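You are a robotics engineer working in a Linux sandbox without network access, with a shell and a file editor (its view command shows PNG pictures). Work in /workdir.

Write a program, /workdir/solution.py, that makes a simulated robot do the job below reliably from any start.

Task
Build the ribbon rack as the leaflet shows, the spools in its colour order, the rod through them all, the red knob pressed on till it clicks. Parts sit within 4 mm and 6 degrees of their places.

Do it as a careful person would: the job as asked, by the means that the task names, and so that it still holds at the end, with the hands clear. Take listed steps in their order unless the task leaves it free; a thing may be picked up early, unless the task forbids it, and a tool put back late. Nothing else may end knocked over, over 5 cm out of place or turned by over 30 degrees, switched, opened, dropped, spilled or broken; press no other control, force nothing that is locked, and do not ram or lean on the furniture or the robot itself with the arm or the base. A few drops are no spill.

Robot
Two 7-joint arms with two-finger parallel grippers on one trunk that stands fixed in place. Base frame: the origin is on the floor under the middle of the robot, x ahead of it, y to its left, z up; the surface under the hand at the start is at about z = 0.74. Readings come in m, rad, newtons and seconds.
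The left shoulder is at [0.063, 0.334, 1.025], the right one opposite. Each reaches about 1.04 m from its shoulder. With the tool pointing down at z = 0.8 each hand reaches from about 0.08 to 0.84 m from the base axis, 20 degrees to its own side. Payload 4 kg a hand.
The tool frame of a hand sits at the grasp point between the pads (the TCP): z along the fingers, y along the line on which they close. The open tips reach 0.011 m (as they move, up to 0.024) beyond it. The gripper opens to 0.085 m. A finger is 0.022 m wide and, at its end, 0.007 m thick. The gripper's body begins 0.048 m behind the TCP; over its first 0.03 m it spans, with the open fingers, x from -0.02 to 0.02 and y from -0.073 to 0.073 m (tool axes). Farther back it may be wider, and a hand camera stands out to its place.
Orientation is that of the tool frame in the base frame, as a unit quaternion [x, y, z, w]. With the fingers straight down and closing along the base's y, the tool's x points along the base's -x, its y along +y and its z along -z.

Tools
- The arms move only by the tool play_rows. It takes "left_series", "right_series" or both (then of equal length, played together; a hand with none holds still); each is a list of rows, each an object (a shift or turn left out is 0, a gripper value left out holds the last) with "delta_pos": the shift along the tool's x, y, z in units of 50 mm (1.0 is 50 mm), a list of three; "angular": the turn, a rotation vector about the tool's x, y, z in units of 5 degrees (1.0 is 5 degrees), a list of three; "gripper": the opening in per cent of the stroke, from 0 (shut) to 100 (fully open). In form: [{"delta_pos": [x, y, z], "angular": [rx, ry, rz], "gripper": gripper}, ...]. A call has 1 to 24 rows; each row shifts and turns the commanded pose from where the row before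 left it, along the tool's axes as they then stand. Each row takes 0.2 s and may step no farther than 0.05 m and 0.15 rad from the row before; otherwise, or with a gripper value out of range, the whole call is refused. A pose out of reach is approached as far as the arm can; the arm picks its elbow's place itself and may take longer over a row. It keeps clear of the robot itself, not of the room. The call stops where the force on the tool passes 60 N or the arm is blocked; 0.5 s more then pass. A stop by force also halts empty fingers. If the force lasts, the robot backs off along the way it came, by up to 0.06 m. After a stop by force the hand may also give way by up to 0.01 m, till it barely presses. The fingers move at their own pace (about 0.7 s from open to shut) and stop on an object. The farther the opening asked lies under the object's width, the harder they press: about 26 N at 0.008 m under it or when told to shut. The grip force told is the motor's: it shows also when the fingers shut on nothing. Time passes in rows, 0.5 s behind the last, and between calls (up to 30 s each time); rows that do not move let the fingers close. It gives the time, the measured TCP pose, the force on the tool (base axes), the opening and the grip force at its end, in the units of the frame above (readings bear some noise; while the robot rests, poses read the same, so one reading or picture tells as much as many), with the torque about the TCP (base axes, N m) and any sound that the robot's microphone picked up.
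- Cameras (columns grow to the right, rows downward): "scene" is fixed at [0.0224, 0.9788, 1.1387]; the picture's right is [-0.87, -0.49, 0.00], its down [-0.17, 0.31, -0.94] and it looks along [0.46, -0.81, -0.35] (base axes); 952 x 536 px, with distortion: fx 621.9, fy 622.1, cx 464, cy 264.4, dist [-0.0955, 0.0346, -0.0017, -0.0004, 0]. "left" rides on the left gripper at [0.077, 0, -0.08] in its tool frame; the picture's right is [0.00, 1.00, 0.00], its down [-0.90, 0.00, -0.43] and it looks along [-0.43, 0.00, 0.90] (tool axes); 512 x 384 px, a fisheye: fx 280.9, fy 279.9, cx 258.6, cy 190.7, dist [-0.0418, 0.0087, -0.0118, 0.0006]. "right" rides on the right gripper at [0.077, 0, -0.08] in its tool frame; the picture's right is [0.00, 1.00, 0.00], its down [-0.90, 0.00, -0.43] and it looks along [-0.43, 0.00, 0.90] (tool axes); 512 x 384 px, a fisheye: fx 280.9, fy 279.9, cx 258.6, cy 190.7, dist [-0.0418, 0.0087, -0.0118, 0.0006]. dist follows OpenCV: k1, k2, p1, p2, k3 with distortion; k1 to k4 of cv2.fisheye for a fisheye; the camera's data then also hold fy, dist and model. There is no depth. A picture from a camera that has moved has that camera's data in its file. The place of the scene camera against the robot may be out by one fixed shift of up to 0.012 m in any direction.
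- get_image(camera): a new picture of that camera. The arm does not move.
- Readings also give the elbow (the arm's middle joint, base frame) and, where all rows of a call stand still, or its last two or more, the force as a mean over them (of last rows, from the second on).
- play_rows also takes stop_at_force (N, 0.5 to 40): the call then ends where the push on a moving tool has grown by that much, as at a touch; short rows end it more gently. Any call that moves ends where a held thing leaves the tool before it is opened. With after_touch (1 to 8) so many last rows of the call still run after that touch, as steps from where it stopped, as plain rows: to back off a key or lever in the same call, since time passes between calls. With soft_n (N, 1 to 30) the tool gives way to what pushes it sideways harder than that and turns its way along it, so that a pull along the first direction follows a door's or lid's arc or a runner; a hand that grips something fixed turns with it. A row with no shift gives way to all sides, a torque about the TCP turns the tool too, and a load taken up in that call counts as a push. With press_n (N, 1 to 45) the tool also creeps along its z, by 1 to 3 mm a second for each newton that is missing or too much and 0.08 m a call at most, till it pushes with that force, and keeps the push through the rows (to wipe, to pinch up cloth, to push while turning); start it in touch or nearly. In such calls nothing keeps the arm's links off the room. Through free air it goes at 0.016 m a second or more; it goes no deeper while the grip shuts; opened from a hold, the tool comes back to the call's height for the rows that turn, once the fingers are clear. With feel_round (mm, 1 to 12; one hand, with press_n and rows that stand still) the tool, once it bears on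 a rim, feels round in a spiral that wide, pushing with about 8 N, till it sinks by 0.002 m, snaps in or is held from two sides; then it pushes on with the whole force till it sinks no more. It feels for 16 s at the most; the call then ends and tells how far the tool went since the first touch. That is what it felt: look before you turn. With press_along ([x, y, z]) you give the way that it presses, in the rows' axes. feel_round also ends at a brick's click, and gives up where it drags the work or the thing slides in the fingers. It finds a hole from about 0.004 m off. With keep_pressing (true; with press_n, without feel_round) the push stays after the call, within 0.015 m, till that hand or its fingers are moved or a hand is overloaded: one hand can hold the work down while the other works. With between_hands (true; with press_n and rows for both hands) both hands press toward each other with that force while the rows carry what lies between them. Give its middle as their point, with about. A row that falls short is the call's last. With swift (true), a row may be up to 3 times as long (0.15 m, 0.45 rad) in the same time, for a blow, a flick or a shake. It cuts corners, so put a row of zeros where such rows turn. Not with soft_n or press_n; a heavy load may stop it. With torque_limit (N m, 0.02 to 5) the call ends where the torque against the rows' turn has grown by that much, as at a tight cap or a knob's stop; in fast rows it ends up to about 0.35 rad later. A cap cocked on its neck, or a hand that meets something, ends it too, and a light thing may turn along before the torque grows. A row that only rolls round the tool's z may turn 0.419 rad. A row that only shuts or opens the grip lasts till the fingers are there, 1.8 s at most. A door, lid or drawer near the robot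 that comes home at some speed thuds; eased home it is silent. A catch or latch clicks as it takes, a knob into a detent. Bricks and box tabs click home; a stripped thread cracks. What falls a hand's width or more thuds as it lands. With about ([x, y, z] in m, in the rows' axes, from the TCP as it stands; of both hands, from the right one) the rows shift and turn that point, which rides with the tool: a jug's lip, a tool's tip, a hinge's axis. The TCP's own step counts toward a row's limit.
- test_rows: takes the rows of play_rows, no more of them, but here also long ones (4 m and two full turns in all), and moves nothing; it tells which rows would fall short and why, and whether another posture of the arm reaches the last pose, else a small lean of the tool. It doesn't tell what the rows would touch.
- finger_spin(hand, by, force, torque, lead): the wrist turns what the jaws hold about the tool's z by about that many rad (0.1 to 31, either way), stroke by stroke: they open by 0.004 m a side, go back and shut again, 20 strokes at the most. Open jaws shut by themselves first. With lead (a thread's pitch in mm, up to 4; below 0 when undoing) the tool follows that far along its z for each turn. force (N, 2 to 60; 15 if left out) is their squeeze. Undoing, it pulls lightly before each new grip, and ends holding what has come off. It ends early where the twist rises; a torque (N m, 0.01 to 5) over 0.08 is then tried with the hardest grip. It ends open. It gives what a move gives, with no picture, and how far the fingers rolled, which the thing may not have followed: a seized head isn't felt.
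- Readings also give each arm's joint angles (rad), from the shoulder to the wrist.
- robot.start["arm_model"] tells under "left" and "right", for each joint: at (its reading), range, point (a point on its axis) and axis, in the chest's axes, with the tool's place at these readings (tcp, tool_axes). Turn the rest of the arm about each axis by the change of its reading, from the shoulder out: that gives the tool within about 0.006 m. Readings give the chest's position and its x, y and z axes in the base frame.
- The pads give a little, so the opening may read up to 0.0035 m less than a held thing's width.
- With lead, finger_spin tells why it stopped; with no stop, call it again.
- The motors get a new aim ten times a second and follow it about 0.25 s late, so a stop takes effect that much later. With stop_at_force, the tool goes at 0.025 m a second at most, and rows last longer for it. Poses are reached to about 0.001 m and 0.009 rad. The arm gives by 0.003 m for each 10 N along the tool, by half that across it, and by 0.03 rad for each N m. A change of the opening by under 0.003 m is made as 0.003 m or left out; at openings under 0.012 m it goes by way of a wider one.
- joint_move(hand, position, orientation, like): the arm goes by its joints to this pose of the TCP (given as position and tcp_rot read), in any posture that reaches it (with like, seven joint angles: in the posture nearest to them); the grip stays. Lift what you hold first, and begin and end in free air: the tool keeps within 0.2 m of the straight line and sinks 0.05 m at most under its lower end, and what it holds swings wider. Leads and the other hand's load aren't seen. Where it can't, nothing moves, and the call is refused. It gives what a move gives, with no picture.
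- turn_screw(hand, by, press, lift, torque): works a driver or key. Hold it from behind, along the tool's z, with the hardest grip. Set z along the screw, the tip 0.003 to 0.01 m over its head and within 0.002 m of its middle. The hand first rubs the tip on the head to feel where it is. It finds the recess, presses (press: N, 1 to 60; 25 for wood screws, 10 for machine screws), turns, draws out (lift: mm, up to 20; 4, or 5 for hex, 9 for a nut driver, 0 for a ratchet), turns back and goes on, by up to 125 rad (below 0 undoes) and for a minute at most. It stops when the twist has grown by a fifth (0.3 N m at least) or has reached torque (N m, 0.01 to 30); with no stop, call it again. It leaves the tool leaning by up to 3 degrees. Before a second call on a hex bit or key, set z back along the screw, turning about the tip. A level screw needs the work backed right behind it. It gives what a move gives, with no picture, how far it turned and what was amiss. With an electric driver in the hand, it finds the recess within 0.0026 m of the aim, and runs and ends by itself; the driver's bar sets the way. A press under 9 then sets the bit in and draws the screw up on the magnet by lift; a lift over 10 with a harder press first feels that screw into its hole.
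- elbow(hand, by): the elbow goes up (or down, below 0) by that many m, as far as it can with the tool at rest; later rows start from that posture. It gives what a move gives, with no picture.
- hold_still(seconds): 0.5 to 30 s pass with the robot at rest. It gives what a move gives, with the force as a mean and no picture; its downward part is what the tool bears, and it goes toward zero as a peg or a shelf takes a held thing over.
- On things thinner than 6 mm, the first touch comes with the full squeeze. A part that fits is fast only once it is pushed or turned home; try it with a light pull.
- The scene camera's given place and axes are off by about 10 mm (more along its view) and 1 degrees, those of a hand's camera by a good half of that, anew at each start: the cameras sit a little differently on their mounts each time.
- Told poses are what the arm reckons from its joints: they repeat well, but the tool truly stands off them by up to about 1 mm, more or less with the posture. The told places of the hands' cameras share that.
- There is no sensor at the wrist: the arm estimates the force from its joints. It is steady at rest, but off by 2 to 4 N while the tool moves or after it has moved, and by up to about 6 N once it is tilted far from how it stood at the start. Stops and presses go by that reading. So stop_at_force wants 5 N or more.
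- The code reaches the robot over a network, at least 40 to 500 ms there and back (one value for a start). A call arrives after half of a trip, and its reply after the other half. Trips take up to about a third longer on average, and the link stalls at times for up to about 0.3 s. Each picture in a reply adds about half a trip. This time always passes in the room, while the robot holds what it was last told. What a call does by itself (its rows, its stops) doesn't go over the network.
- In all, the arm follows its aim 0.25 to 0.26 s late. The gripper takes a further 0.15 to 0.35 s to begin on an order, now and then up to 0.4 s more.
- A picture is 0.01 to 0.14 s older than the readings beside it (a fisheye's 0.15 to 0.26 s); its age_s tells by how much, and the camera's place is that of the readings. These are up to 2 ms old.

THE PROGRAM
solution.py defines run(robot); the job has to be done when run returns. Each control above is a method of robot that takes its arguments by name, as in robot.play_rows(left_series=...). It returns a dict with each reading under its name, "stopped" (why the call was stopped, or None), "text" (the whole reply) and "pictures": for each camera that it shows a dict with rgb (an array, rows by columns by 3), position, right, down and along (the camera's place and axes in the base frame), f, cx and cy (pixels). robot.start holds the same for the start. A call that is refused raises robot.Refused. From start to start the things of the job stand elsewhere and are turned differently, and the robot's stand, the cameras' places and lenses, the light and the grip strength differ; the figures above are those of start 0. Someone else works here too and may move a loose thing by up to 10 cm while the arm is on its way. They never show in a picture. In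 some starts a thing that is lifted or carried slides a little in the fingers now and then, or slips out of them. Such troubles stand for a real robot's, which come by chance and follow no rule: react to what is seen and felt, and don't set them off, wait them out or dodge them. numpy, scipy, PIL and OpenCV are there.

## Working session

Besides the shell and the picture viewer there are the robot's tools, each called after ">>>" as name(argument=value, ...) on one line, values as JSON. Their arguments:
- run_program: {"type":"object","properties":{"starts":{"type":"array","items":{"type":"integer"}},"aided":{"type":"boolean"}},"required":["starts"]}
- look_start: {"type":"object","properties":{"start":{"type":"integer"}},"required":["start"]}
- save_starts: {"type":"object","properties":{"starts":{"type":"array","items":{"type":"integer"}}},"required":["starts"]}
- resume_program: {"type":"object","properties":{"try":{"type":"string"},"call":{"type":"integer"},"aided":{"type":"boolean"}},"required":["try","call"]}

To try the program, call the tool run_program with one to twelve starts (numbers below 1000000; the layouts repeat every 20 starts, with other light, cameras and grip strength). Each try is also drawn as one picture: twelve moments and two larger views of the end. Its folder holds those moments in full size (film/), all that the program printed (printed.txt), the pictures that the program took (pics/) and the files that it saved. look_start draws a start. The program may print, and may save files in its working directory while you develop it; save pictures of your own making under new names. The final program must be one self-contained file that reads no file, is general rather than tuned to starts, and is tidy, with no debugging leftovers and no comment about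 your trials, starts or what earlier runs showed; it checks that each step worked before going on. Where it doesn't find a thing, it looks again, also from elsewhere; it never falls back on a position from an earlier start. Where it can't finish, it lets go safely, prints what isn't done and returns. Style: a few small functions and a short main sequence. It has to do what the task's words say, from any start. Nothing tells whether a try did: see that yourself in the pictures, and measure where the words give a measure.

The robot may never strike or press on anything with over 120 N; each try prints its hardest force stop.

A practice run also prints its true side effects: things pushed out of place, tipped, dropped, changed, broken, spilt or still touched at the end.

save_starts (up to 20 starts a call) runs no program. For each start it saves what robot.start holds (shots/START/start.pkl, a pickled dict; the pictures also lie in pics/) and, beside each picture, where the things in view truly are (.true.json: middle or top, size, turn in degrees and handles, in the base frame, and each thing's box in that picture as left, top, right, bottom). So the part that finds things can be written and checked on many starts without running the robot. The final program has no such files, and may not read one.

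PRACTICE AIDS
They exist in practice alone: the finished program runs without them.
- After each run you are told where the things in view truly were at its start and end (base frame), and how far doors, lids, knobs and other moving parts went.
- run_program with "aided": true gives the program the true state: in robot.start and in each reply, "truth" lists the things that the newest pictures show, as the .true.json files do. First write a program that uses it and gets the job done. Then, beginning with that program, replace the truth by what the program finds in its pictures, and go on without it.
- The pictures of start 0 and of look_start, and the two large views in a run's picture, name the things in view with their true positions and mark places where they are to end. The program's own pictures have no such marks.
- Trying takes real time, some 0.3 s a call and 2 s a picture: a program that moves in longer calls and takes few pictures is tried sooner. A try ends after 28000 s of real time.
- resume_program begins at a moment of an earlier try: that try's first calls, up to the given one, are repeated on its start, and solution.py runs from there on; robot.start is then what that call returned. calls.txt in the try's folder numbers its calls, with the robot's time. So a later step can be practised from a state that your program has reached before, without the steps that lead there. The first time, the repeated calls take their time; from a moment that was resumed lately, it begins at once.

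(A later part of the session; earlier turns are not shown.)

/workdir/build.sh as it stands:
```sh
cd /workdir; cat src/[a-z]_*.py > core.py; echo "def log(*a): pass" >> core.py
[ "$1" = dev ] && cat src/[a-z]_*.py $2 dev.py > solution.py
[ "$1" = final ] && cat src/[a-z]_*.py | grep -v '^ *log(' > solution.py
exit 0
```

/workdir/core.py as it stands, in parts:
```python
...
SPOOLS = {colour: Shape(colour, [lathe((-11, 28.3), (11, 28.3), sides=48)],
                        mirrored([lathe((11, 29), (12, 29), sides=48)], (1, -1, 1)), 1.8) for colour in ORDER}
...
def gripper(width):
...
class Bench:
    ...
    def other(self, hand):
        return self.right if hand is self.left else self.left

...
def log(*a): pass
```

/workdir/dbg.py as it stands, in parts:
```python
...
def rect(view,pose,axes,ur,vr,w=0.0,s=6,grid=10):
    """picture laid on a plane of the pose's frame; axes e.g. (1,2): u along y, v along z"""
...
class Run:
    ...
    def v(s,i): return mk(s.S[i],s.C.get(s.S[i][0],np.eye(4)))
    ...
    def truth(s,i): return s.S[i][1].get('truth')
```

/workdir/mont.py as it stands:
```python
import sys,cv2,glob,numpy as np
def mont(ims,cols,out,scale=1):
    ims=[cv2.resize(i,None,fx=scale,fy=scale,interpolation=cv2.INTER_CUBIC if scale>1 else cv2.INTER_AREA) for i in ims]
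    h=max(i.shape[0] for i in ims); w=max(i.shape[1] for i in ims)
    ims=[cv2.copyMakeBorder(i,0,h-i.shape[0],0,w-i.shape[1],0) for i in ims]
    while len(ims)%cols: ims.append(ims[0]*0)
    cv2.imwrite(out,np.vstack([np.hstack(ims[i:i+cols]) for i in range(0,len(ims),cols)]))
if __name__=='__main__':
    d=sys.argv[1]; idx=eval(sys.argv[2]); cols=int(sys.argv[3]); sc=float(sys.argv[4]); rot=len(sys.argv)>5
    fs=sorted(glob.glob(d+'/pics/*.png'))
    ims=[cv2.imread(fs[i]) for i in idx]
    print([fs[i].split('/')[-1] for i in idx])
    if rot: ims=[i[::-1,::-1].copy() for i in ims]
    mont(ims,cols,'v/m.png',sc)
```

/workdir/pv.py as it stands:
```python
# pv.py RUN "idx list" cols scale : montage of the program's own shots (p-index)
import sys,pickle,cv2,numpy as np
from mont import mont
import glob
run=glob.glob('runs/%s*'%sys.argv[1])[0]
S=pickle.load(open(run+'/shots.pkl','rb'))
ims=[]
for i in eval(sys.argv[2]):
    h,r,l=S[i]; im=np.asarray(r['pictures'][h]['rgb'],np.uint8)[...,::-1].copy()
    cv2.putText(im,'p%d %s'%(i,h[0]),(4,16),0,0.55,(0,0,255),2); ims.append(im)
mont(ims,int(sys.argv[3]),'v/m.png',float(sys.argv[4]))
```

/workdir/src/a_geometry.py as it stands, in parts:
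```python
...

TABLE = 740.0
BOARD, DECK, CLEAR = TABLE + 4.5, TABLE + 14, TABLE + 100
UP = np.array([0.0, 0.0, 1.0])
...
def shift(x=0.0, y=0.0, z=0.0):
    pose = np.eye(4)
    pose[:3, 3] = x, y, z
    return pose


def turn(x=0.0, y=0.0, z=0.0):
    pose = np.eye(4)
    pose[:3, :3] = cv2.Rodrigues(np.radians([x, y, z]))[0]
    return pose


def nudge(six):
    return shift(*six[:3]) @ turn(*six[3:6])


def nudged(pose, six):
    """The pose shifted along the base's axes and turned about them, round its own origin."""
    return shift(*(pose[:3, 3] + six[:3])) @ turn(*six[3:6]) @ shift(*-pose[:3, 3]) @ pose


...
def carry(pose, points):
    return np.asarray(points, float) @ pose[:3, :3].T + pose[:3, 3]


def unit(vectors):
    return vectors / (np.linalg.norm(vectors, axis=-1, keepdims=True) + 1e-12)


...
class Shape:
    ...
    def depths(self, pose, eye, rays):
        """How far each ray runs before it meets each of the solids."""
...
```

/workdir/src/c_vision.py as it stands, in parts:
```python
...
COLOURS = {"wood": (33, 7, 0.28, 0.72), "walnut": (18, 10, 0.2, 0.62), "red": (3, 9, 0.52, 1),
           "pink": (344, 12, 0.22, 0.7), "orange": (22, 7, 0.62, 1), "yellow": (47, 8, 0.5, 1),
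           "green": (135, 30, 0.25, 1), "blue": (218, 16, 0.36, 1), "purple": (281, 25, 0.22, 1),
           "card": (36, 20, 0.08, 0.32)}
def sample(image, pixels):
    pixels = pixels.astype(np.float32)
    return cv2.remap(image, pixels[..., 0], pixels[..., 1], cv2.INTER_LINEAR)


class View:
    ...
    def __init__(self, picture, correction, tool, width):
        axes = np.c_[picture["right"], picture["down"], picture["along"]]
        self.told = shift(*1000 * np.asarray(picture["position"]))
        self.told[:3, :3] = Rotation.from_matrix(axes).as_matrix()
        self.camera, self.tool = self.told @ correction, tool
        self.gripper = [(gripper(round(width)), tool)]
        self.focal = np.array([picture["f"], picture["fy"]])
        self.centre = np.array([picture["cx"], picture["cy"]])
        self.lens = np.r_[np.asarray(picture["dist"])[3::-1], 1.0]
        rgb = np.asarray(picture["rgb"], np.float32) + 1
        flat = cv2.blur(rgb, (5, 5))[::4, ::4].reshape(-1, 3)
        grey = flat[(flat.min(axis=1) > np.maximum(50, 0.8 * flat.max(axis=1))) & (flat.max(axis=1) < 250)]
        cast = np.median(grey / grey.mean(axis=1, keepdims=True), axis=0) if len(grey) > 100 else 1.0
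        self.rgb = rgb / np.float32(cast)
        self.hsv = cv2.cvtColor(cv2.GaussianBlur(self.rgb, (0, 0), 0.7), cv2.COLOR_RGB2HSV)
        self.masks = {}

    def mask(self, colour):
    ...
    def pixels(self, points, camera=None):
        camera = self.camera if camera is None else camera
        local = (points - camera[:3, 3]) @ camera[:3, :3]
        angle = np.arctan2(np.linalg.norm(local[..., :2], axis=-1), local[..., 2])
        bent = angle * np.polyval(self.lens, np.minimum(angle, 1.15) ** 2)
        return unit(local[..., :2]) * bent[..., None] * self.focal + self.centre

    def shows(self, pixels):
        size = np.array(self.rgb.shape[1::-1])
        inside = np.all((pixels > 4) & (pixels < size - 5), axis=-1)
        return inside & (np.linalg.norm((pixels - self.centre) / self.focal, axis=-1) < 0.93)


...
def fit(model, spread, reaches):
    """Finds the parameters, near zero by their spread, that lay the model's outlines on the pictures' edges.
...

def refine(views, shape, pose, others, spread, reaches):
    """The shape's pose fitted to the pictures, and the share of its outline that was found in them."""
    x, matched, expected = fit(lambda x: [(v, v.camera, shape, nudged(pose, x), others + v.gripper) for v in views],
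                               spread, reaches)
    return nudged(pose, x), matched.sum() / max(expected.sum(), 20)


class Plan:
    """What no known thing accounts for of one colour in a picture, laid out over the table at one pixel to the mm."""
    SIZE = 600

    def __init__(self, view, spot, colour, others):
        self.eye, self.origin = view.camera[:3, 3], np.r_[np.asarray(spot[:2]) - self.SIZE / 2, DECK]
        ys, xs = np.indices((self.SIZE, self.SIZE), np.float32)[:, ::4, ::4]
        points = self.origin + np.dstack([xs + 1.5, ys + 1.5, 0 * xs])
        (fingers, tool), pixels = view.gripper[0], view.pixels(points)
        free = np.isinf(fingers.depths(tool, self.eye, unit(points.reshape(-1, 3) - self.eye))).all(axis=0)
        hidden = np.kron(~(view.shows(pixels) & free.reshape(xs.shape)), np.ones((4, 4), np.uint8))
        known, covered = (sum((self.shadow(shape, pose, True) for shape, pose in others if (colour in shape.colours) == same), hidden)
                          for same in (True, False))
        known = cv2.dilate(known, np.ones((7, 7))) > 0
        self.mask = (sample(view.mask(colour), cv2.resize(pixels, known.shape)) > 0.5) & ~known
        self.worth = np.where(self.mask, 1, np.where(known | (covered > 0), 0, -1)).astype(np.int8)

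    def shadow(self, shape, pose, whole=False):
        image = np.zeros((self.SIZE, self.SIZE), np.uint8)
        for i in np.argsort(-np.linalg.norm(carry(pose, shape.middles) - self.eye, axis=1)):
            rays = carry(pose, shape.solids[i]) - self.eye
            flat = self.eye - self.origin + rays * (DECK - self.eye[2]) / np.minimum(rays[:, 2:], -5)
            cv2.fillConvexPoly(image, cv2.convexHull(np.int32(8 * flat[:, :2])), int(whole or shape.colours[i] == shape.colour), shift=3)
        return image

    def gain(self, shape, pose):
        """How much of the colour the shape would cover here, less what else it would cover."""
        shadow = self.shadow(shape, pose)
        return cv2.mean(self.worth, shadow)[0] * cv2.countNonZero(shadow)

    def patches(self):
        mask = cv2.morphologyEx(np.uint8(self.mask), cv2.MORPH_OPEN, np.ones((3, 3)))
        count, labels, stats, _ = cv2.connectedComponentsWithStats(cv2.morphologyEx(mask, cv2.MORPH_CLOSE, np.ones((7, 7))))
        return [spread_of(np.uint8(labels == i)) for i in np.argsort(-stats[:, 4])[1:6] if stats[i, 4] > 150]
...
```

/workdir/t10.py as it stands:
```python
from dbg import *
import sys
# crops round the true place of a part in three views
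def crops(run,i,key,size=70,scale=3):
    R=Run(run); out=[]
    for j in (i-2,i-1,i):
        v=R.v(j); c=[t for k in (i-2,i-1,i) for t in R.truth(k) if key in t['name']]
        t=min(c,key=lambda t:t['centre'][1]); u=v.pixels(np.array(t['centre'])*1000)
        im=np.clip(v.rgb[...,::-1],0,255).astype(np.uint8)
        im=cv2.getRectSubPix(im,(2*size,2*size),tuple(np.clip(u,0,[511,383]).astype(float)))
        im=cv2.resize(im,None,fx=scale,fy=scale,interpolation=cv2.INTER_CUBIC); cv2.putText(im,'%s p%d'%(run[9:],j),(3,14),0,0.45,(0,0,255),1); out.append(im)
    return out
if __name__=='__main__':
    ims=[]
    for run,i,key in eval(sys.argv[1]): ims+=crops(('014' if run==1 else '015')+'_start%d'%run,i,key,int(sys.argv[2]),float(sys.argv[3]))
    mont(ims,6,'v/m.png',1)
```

View /workdir/v/m.png

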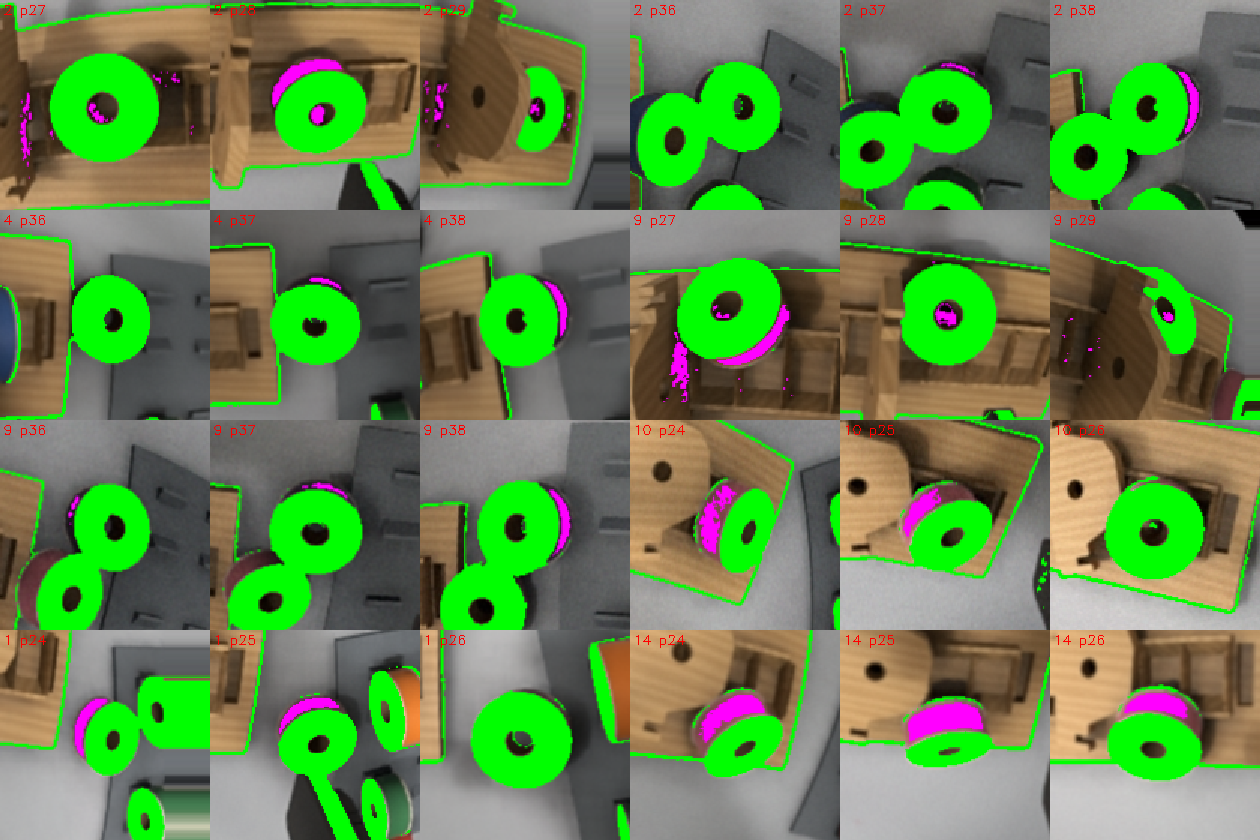

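```bash
cd /workdir && python - <<'E'
s=open('src/c_vision.py').read()
s=s.replace('"pink": (344, 12, 0.22, 0.7)','"pink": (349, 17, 0.22, 0.7)')
i=s.index('def refine(')
s=s[:i]+'''def refine(views, shape, pose, others, spread, reaches):
    """The shape's pose fitted to the pictures, the share of its outline found there, and how much of it is in sight."""
    x, matched, expected = fit(lambda x: [(v, v.camera, shape, nudged(pose, x), others + v.gripper) for v in views],
                               spread, reaches)
    return nudged(pose, x), matched.sum() / max(expected.sum(), 20), expected.sum()


def spread_of(patch):
    """The middle of a patch and the direction of its length."""
    x, y, width, height = cv2.boundingRect(patch.view(np.uint8))
    m = cv2.moments(np.uint8(patch[y:y + height + 1, x:x + width + 1]), True)
    angle = np.degrees(np.arctan2(2 * m["mu11"], m["mu20"] - m["mu02"])) / 2
    return np.array([m["m10"], m["m01"]]) / max(m["m00"], 1) + (x, y), angle


class Plan:
    """A picture laid out over the table at one pixel to the mm, marked where it shows a shape's colours
    and no known thing accounts for them."""
    SIZE = 600
    BARE, COLOUR, CARD, HIDDEN = range(4)
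    WORTH = np.array([[0, 0, 0, 0], [-1, 1, -1, 0], [-0.5, -0.5, 0.5, 0]])

    def __init__(self, view, spot, shape, others):
        self.shape, self.eye, self.origin = shape, view.camera[:3, 3], np.r_[spot[:2] - self.SIZE / 2, DECK]
        ys, xs = np.indices((self.SIZE, self.SIZE), np.float32)[:, ::4, ::4]
        points = self.origin + np.dstack([xs + 1.5, ys + 1.5, 0 * xs])
        (fingers, tool), pixels = view.gripper[0], view.pixels(points)
        free = np.isinf(fingers.depths(tool, self.eye, unit(points.reshape(-1, 3) - self.eye))).all(axis=0)
        seen = view.shows(pixels) & free.reshape(xs.shape) & (points[..., 0] > TABLE_EDGE)
        unseen = np.kron(~seen, np.ones((4, 4), np.uint8))
        shadows = [(other.colours, self.shadow(pose, other)) for other, pose in others]
        self.marks = np.uint8(sum((shadow for _, shadow in shadows), unseen) > 0) * self.HIDDEN
        for mark, colour in enumerate(dict.fromkeys(shape.colours), self.COLOUR):
            known = cv2.dilate(sum((shadow for colours, shadow in shadows if colour in colours), unseen), np.ones((7, 7))) > 0
            self.marks[known & (self.marks == self.BARE)] = self.HIDDEN
            self.marks[~known & (sample(view.mask(colour), cv2.resize(pixels, known.shape)) > 0.5)] = mark

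    def shadow(self, pose, shape=None):
        shape, image = shape or self.shape, np.zeros((self.SIZE, self.SIZE), np.uint8)
        for i in np.argsort(-np.linalg.norm(carry(pose, shape.middles) - self.eye, axis=1)):
            rays = carry(pose, shape.solids[i]) - self.eye
            flat = self.eye - self.origin + rays * (DECK - self.eye[2]) / np.minimum(rays[:, 2:], -5)
            mark = self.COLOUR if shape.colours[i] == shape.colour else self.CARD
            cv2.fillConvexPoly(image, cv2.convexHull(np.int32(8 * flat[:, :2])), mark, shift=3)
        return image

    def tally(self, pose):
        """How many pixels of each mark lie where the shape, at this pose, would have each of its own."""
        shadow = self.shadow(pose)
        x, y, width, height = cv2.boundingRect(shadow)
        window = np.s_[y:y + height, x:x + width]
        return np.bincount((4 * shadow[window] + self.marks[window]).ravel(), minlength=12).reshape(3, 4)

    def guesses(self, rests):
        """Poses in which the shape would lie over the largest patches of its colour."""
        mask = cv2.morphologyEx(np.uint8(self.marks == self.COLOUR), cv2.MORPH_OPEN, np.ones((3, 3)))
        _, labels, stats, _ = cv2.connectedComponentsWithStats(cv2.morphologyEx(mask, cv2.MORPH_CLOSE, np.ones((7, 7))))
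        patches = [spread_of(labels == i) for i in np.argsort(-stats[:, 4])[1:5] if stats[i, 4] > 50]
        for (middle, length), rest, yaw in itertools.product(patches, rests, range(0, 360, 90 if self.shape.radius > 100 else 18)):
            place = self.origin[:2] + middle
            for _ in range(3):
                pose = shift(*place, BOARD - carry(rest, self.shape.corners)[:, 2].min()) @ turn(z=length + yaw) @ rest
                place = place + 0.9 * (middle - spread_of(self.shadow(pose) == self.COLOUR)[0]).clip(-60, 60)
            yield from (shift(*(self.eye - pose[:3, 3]) * share) @ pose for share in (0, 0.08, 0.16))


def search(views, spot, shape, rests, others, guesses=()):
    """The pose in which the shape best fits the pictures, and the share of its outline that was found there."""
    plans = [Plan(view, spot, shape, others) for view in views]
    arms = np.array([np.linalg.norm(np.delete(shape.corners, axis, 1), axis=1).max() for axis in range(3)])
    options = {"initial_simplex": np.vstack([np.zeros(6), np.diag(np.r_[5, 5, 5, np.degrees(6 / arms)])]), "maxfev": 200}

    def loss(x, pose):
        return -(Plan.WORTH * sum(plan.tally(pose @ nudge(x)) for plan in plans)).sum()

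    guesses = sorted([*guesses, *(pose for plan in plans for pose in plan.guesses(rests))], key=lambda g: loss(np.zeros(6), g))
    found = [(None, 0)]
    while guesses and len(found) < 6 and found[-1][1] < 0.88:
        first = guesses[0]
        guesses = [g for g in guesses if np.linalg.norm((g - first)[:3, 3]) > 25 or abs(g[:3, 1] @ first[:3, 1]) < 0.9
                   or shape.radius > 100 and g[:3, 0] @ first[:3, 0] < 0.7]
        pose = first @ nudge(minimize(loss, np.zeros(6), (first,), "Nelder-Mead", options=options).x)
        pose, share, _ = refine(views, shape, pose, others, (3, 3, 3, 8, 8, 8), (5, 3, 2, 2))
        tally = sum(plan.tally(pose) for plan in plans)[Plan.COLOUR]
        log('   cand', shape.colour, share, tally, pose)
        found.append((pose, share * (tally[Plan.COLOUR] > 50 + 0.25 * tally[:Plan.HIDDEN].sum())))
    return max(found, key=lambda f: f[1])
'''
open('src/c_vision.py','w').write(s)
s=open('src/a_geometry.py').read()
s=s.replace("TABLE = 740.0\n","TABLE, TABLE_EDGE = 740.0, 232.0\n")
open('src/a_geometry.py','w').write(s)
E
sed -i 's/Pool(6)/Pool(2)/' t9.py; sh build.sh; OMP_NUM_THREADS=1 OPENBLAS_NUM_THREADS=1 python t9.py | cut -c10- | awk '{ if ($0 !~ /share 0\.[89]/) print; else n++ } END {print n " good"}'
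```

```text
1 p20 right end    share 0.52 err [-190.  113.   49.] yaxis [-0.67  0.    0.74] | y-129.0 t90 5.2s
1 p44 rod          share 0.36 err [-221.  272.  -13.] yaxis [ 0.03 -1.    0.03] | y-64.0 t69 1.7s
2 p20 right end    share 0.29 err [ 3. -9.  1.] yaxis [-0.63 -0.76  0.12] | y-93.0 t14 5.3s
2 p23 left end     share 0.70 err [-0. -1.  1.] yaxis [-0.01  0.06  1.  ] | y96.0 t90 4.3s
2 p26 pink spool   share 0.30 err [ 323. -165.    7.] yaxis [-0.17  0.87 -0.46] | y-3.0 t90 2.6s
2 p35 green spool  share 0.61 err [-1. -0.  1.] yaxis [0.18 0.98 0.  ] | y170.0 t90 2.5s
2 p38 purple spool none [0.456, -0.134, 0.756]
2 p41 far bar      share 0.77 err [ 0. -1.  3.] yaxis [-0.29 -0.96 -0.01] | y-107.0 t93 2.8s
2 p50 knob         share 0.74 err [-0.  0.  0.] yaxis [ 0.11 -0.99  0.  ] | y-173.0 t90 2.0s
4 p20 right end    share 0.72 err [-1. -0.  1.] yaxis [ 0.32 -0.01  0.95] | y174.0 t99 5.3s
4 p26 pink spool   share 0.04 err [-670. -367.  786.] yaxis [-0.43  0.85 -0.31] | y102.0 t0 3.2s
4 p38 purple spool none [0.495, -0.079, 0.756]
4 p47 rod          share 0.43 err [-226.  271.  -65.] yaxis [0.06 1.   0.06] | y-58.0 t63 2.1s
4 p50 knob         share 0.78 err [-4.  0.  2.] yaxis [ 0.96 -0.15 -0.23] | y81.0 t90 2.2s
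9 p20 right end    share 0.05 err [  34. -317.  -23.] yaxis [-1.    0.03 -0.03] | y-95.0 t14 4.2s
9 p29 orange spool share 0.79 err [1. 1. 1.] yaxis [0.4  0.04 0.91] | y81.0 t157 3.1s
9 p35 blue spool none [0.359, -0.364, 0.774]
9 p38 purple spool none [0.461, -0.132, 0.755]
9 p41 far bar      share 0.77 err [ 0. -0.  1.] yaxis [-0.11  0.99 -0.01] | y-83.0 t66 2.9s
9 p44 near bar     share 0.78 err [1. 0. 1.] yaxis [0.03 1.   0.01] | y-91.0 t90 2.2s
10 p20 right end    share 0.17 err [  29. -357.   25.] yaxis [-0.92 -0.2  -0.35] | y-144.0 t90 4.2s
14 p20 right end    share 0.31 err [172.   9.   6.] yaxis [-0.98  0.15 -0.13] | y-134.0 t90 4.7s
14 p35 green spool  share 0.72 err [ 0. -1.  2.] yaxis [0.22 0.98 0.  ] | y-12.0 t90 3.0s
14 p50 knob         share 0.18 err [ 238. -301.   36.] yaxis [-0.74 -0.56  0.37] | y112.0 t140 1.4s
36 good
```

```bash
cd /workdir && python pv.py 014_start1 "[42,43,44,18,19,20]" 3 0.85
```

```text
(no output)
```

View /workdir/v/m.png

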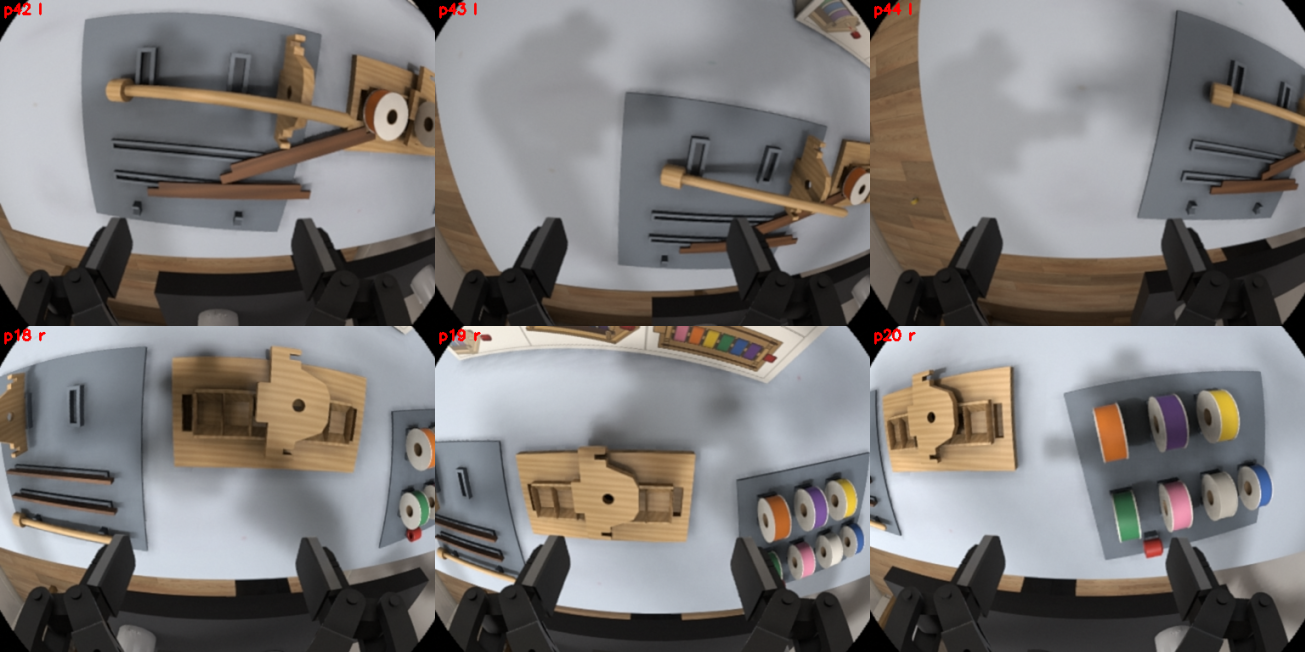

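```bash
cd /workdir && cat > t11.py <<'E'
from dbg import *
ims=[]
for run in (1,2,4,9,10,14):
    R=Run(('014' if run==1 else '015')+'_start%d'%run)
    a=[rect(R.v(j),np.eye(4),(1,0),yr,(150,750),740,0.42,100) for j,yr in ((17,(-800,0)),(14,(0,800)))]
    ims.append(np.hstack(a))
mont(ims,2,'v/m.png',1)
E
python t11.py
```

```text
(no output)
```

View /workdir/v/m.png

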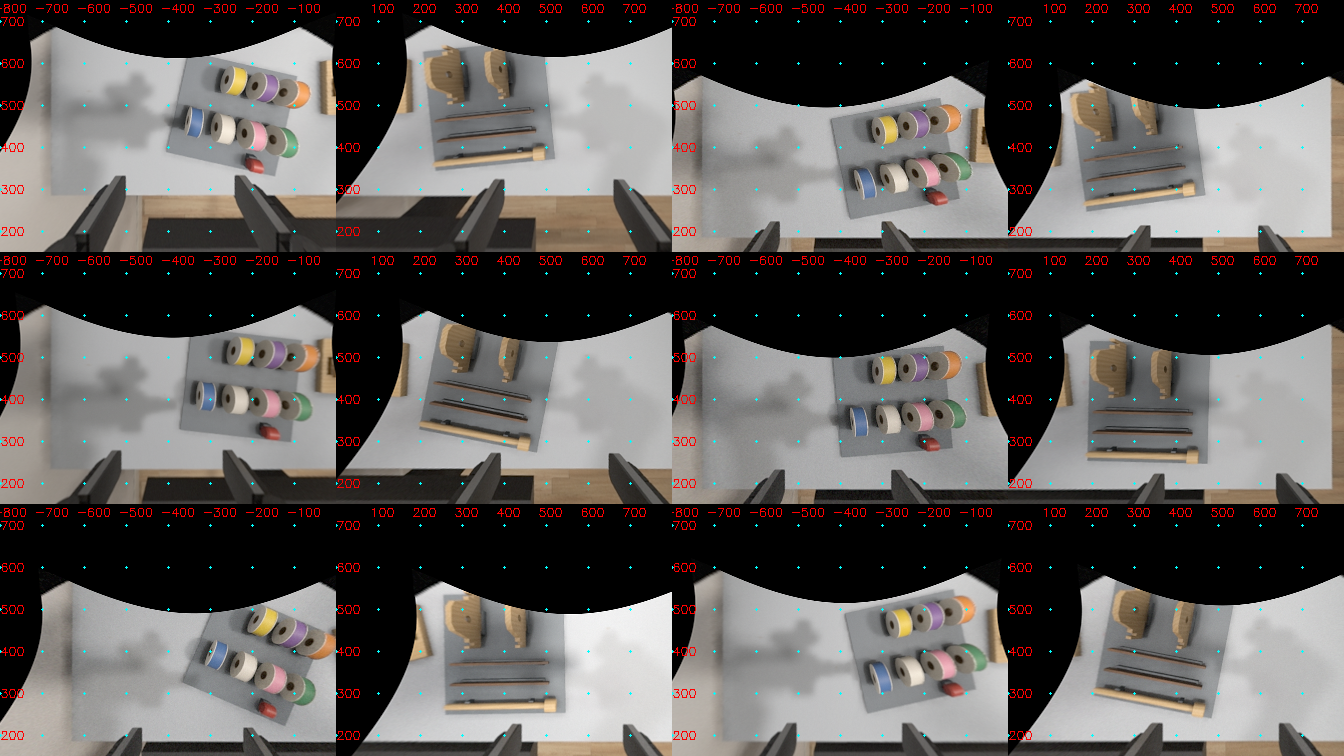

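```bash
cd /workdir && python - <<'E'
s=open('src/c_vision.py').read()
s=s.replace('''        seen = view.shows(pixels) & free.reshape(xs.shape) & (points[..., 0] > TABLE_EDGE)
''','''        seen = view.shows(pixels) & free.reshape(xs.shape)
        front_edge = np.cumsum((seen * (sample(view.table, pixels) - 0.4)).sum(axis=0)).argmin()
        seen[:, :front_edge + 3] = False
''')
s=s.replace('''        self.masks = {}
''','''        self.table = np.float32((self.hsv[..., 1] < 0.15) & (self.hsv[..., 2] > 0.45 * np.percentile(self.hsv[..., 2], 80)))
        self.masks = {}
''')
open('src/c_vision.py','w').write(s)
s=open('src/a_geometry.py').read()
s=s.replace("TABLE, TABLE_EDGE = 740.0, 232.0\n","TABLE = 740.0\n")
open('src/a_geometry.py','w').write(s)
E
sh build.sh; cat > t11.py <<'E'
from dbg import *
for run,i in ((2,38),(4,38),(9,38)):
    R=Run('015_start%d'%run)
    for j in (i-2,i-1,i):
        v=R.v(j); c=np.array([t for k in (i-2,i-1,i) for t in R.truth(k) if 'purple' in t['name']][0]['centre'])*1000
        P=Plan(v,c,SPOOLS['purple'],[]); pose=shift(*c)@turn(x=90)
        d=unit((v.camera[:3,3]-c)*(1,1,0)); q=v.pixels(np.array([[c+28.3*d+(0,0,z) for z in (-6,0,6)]]))
        print(run,j,P.tally(pose)[1:].ravel(),sample(v.hsv,q).ravel())
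E
python t11.py
```

```text
2 36 [ 164    0  281    0  304    0 2827    0] [344.5    0.12  45.17 151.29   0.19  36.44  30.62   0.12 153.49]
2 37 [ 221   50   44    0  383    0 2735    0] [311.42   0.17  37.13 302.25   0.28  33.74  45.33   0.19  66.16]
2 38 [ 126  208    2    0  465   11 2628    0] [295.86   0.36  36.51 285.73   0.4   39.44 287.27   0.38  39.51]
4 36 [ 303    0  196    0  316    0 2824    0] [ 29.97   0.46 114.47  28.37   0.47  65.75  33.39   0.17 136.33]
4 37 [ 295   48   34    0  407   17 2696    0] [ 74.03   0.08  61.39 323.49   0.2   40.15 309.52   0.3   32.56]
4 38 [ 172  102    4    0  433   71 2618    0] [314.59   0.15  46.58 284.28   0.32  35.19 279.06   0.38  36.32]
9 36 [ 387   36   87    0  346    0 2792    0] [340.52   0.13  42.55 288.01   0.27  28.29 134.12   0.13  78.31]
9 37 [ 231   69   26    0  379    1 2727    0] [309.3    0.14  43.72 284.32   0.25  36.61 342.28   0.18  51.65]
9 38 [ 112  150    2    0  428   51 2617    0] [286.64   0.3   35.05 278.17   0.43  37.61 282.77   0.39  40.42]
```

```bash
cd /workdir && sed -i 's/"purple": (281, 25, 0.22, 1)/"purple": (287, 31, 0.2, 1)/; s/tally\[Plan.COLOUR\] > 50 + 0.25 \*/tally[Plan.COLOUR] > 50 + 0.1 */' src/c_vision.py && sh build.sh && python t10.py "[(1,17,'knob'),(2,17,'knob'),(4,17,'knob'),(10,17,'knob'),(1,47,'knob'),(2,50,'knob'),(9,50,'knob'),(10,47,'knob')]" 22 4.8
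```

```text
(no output)
```

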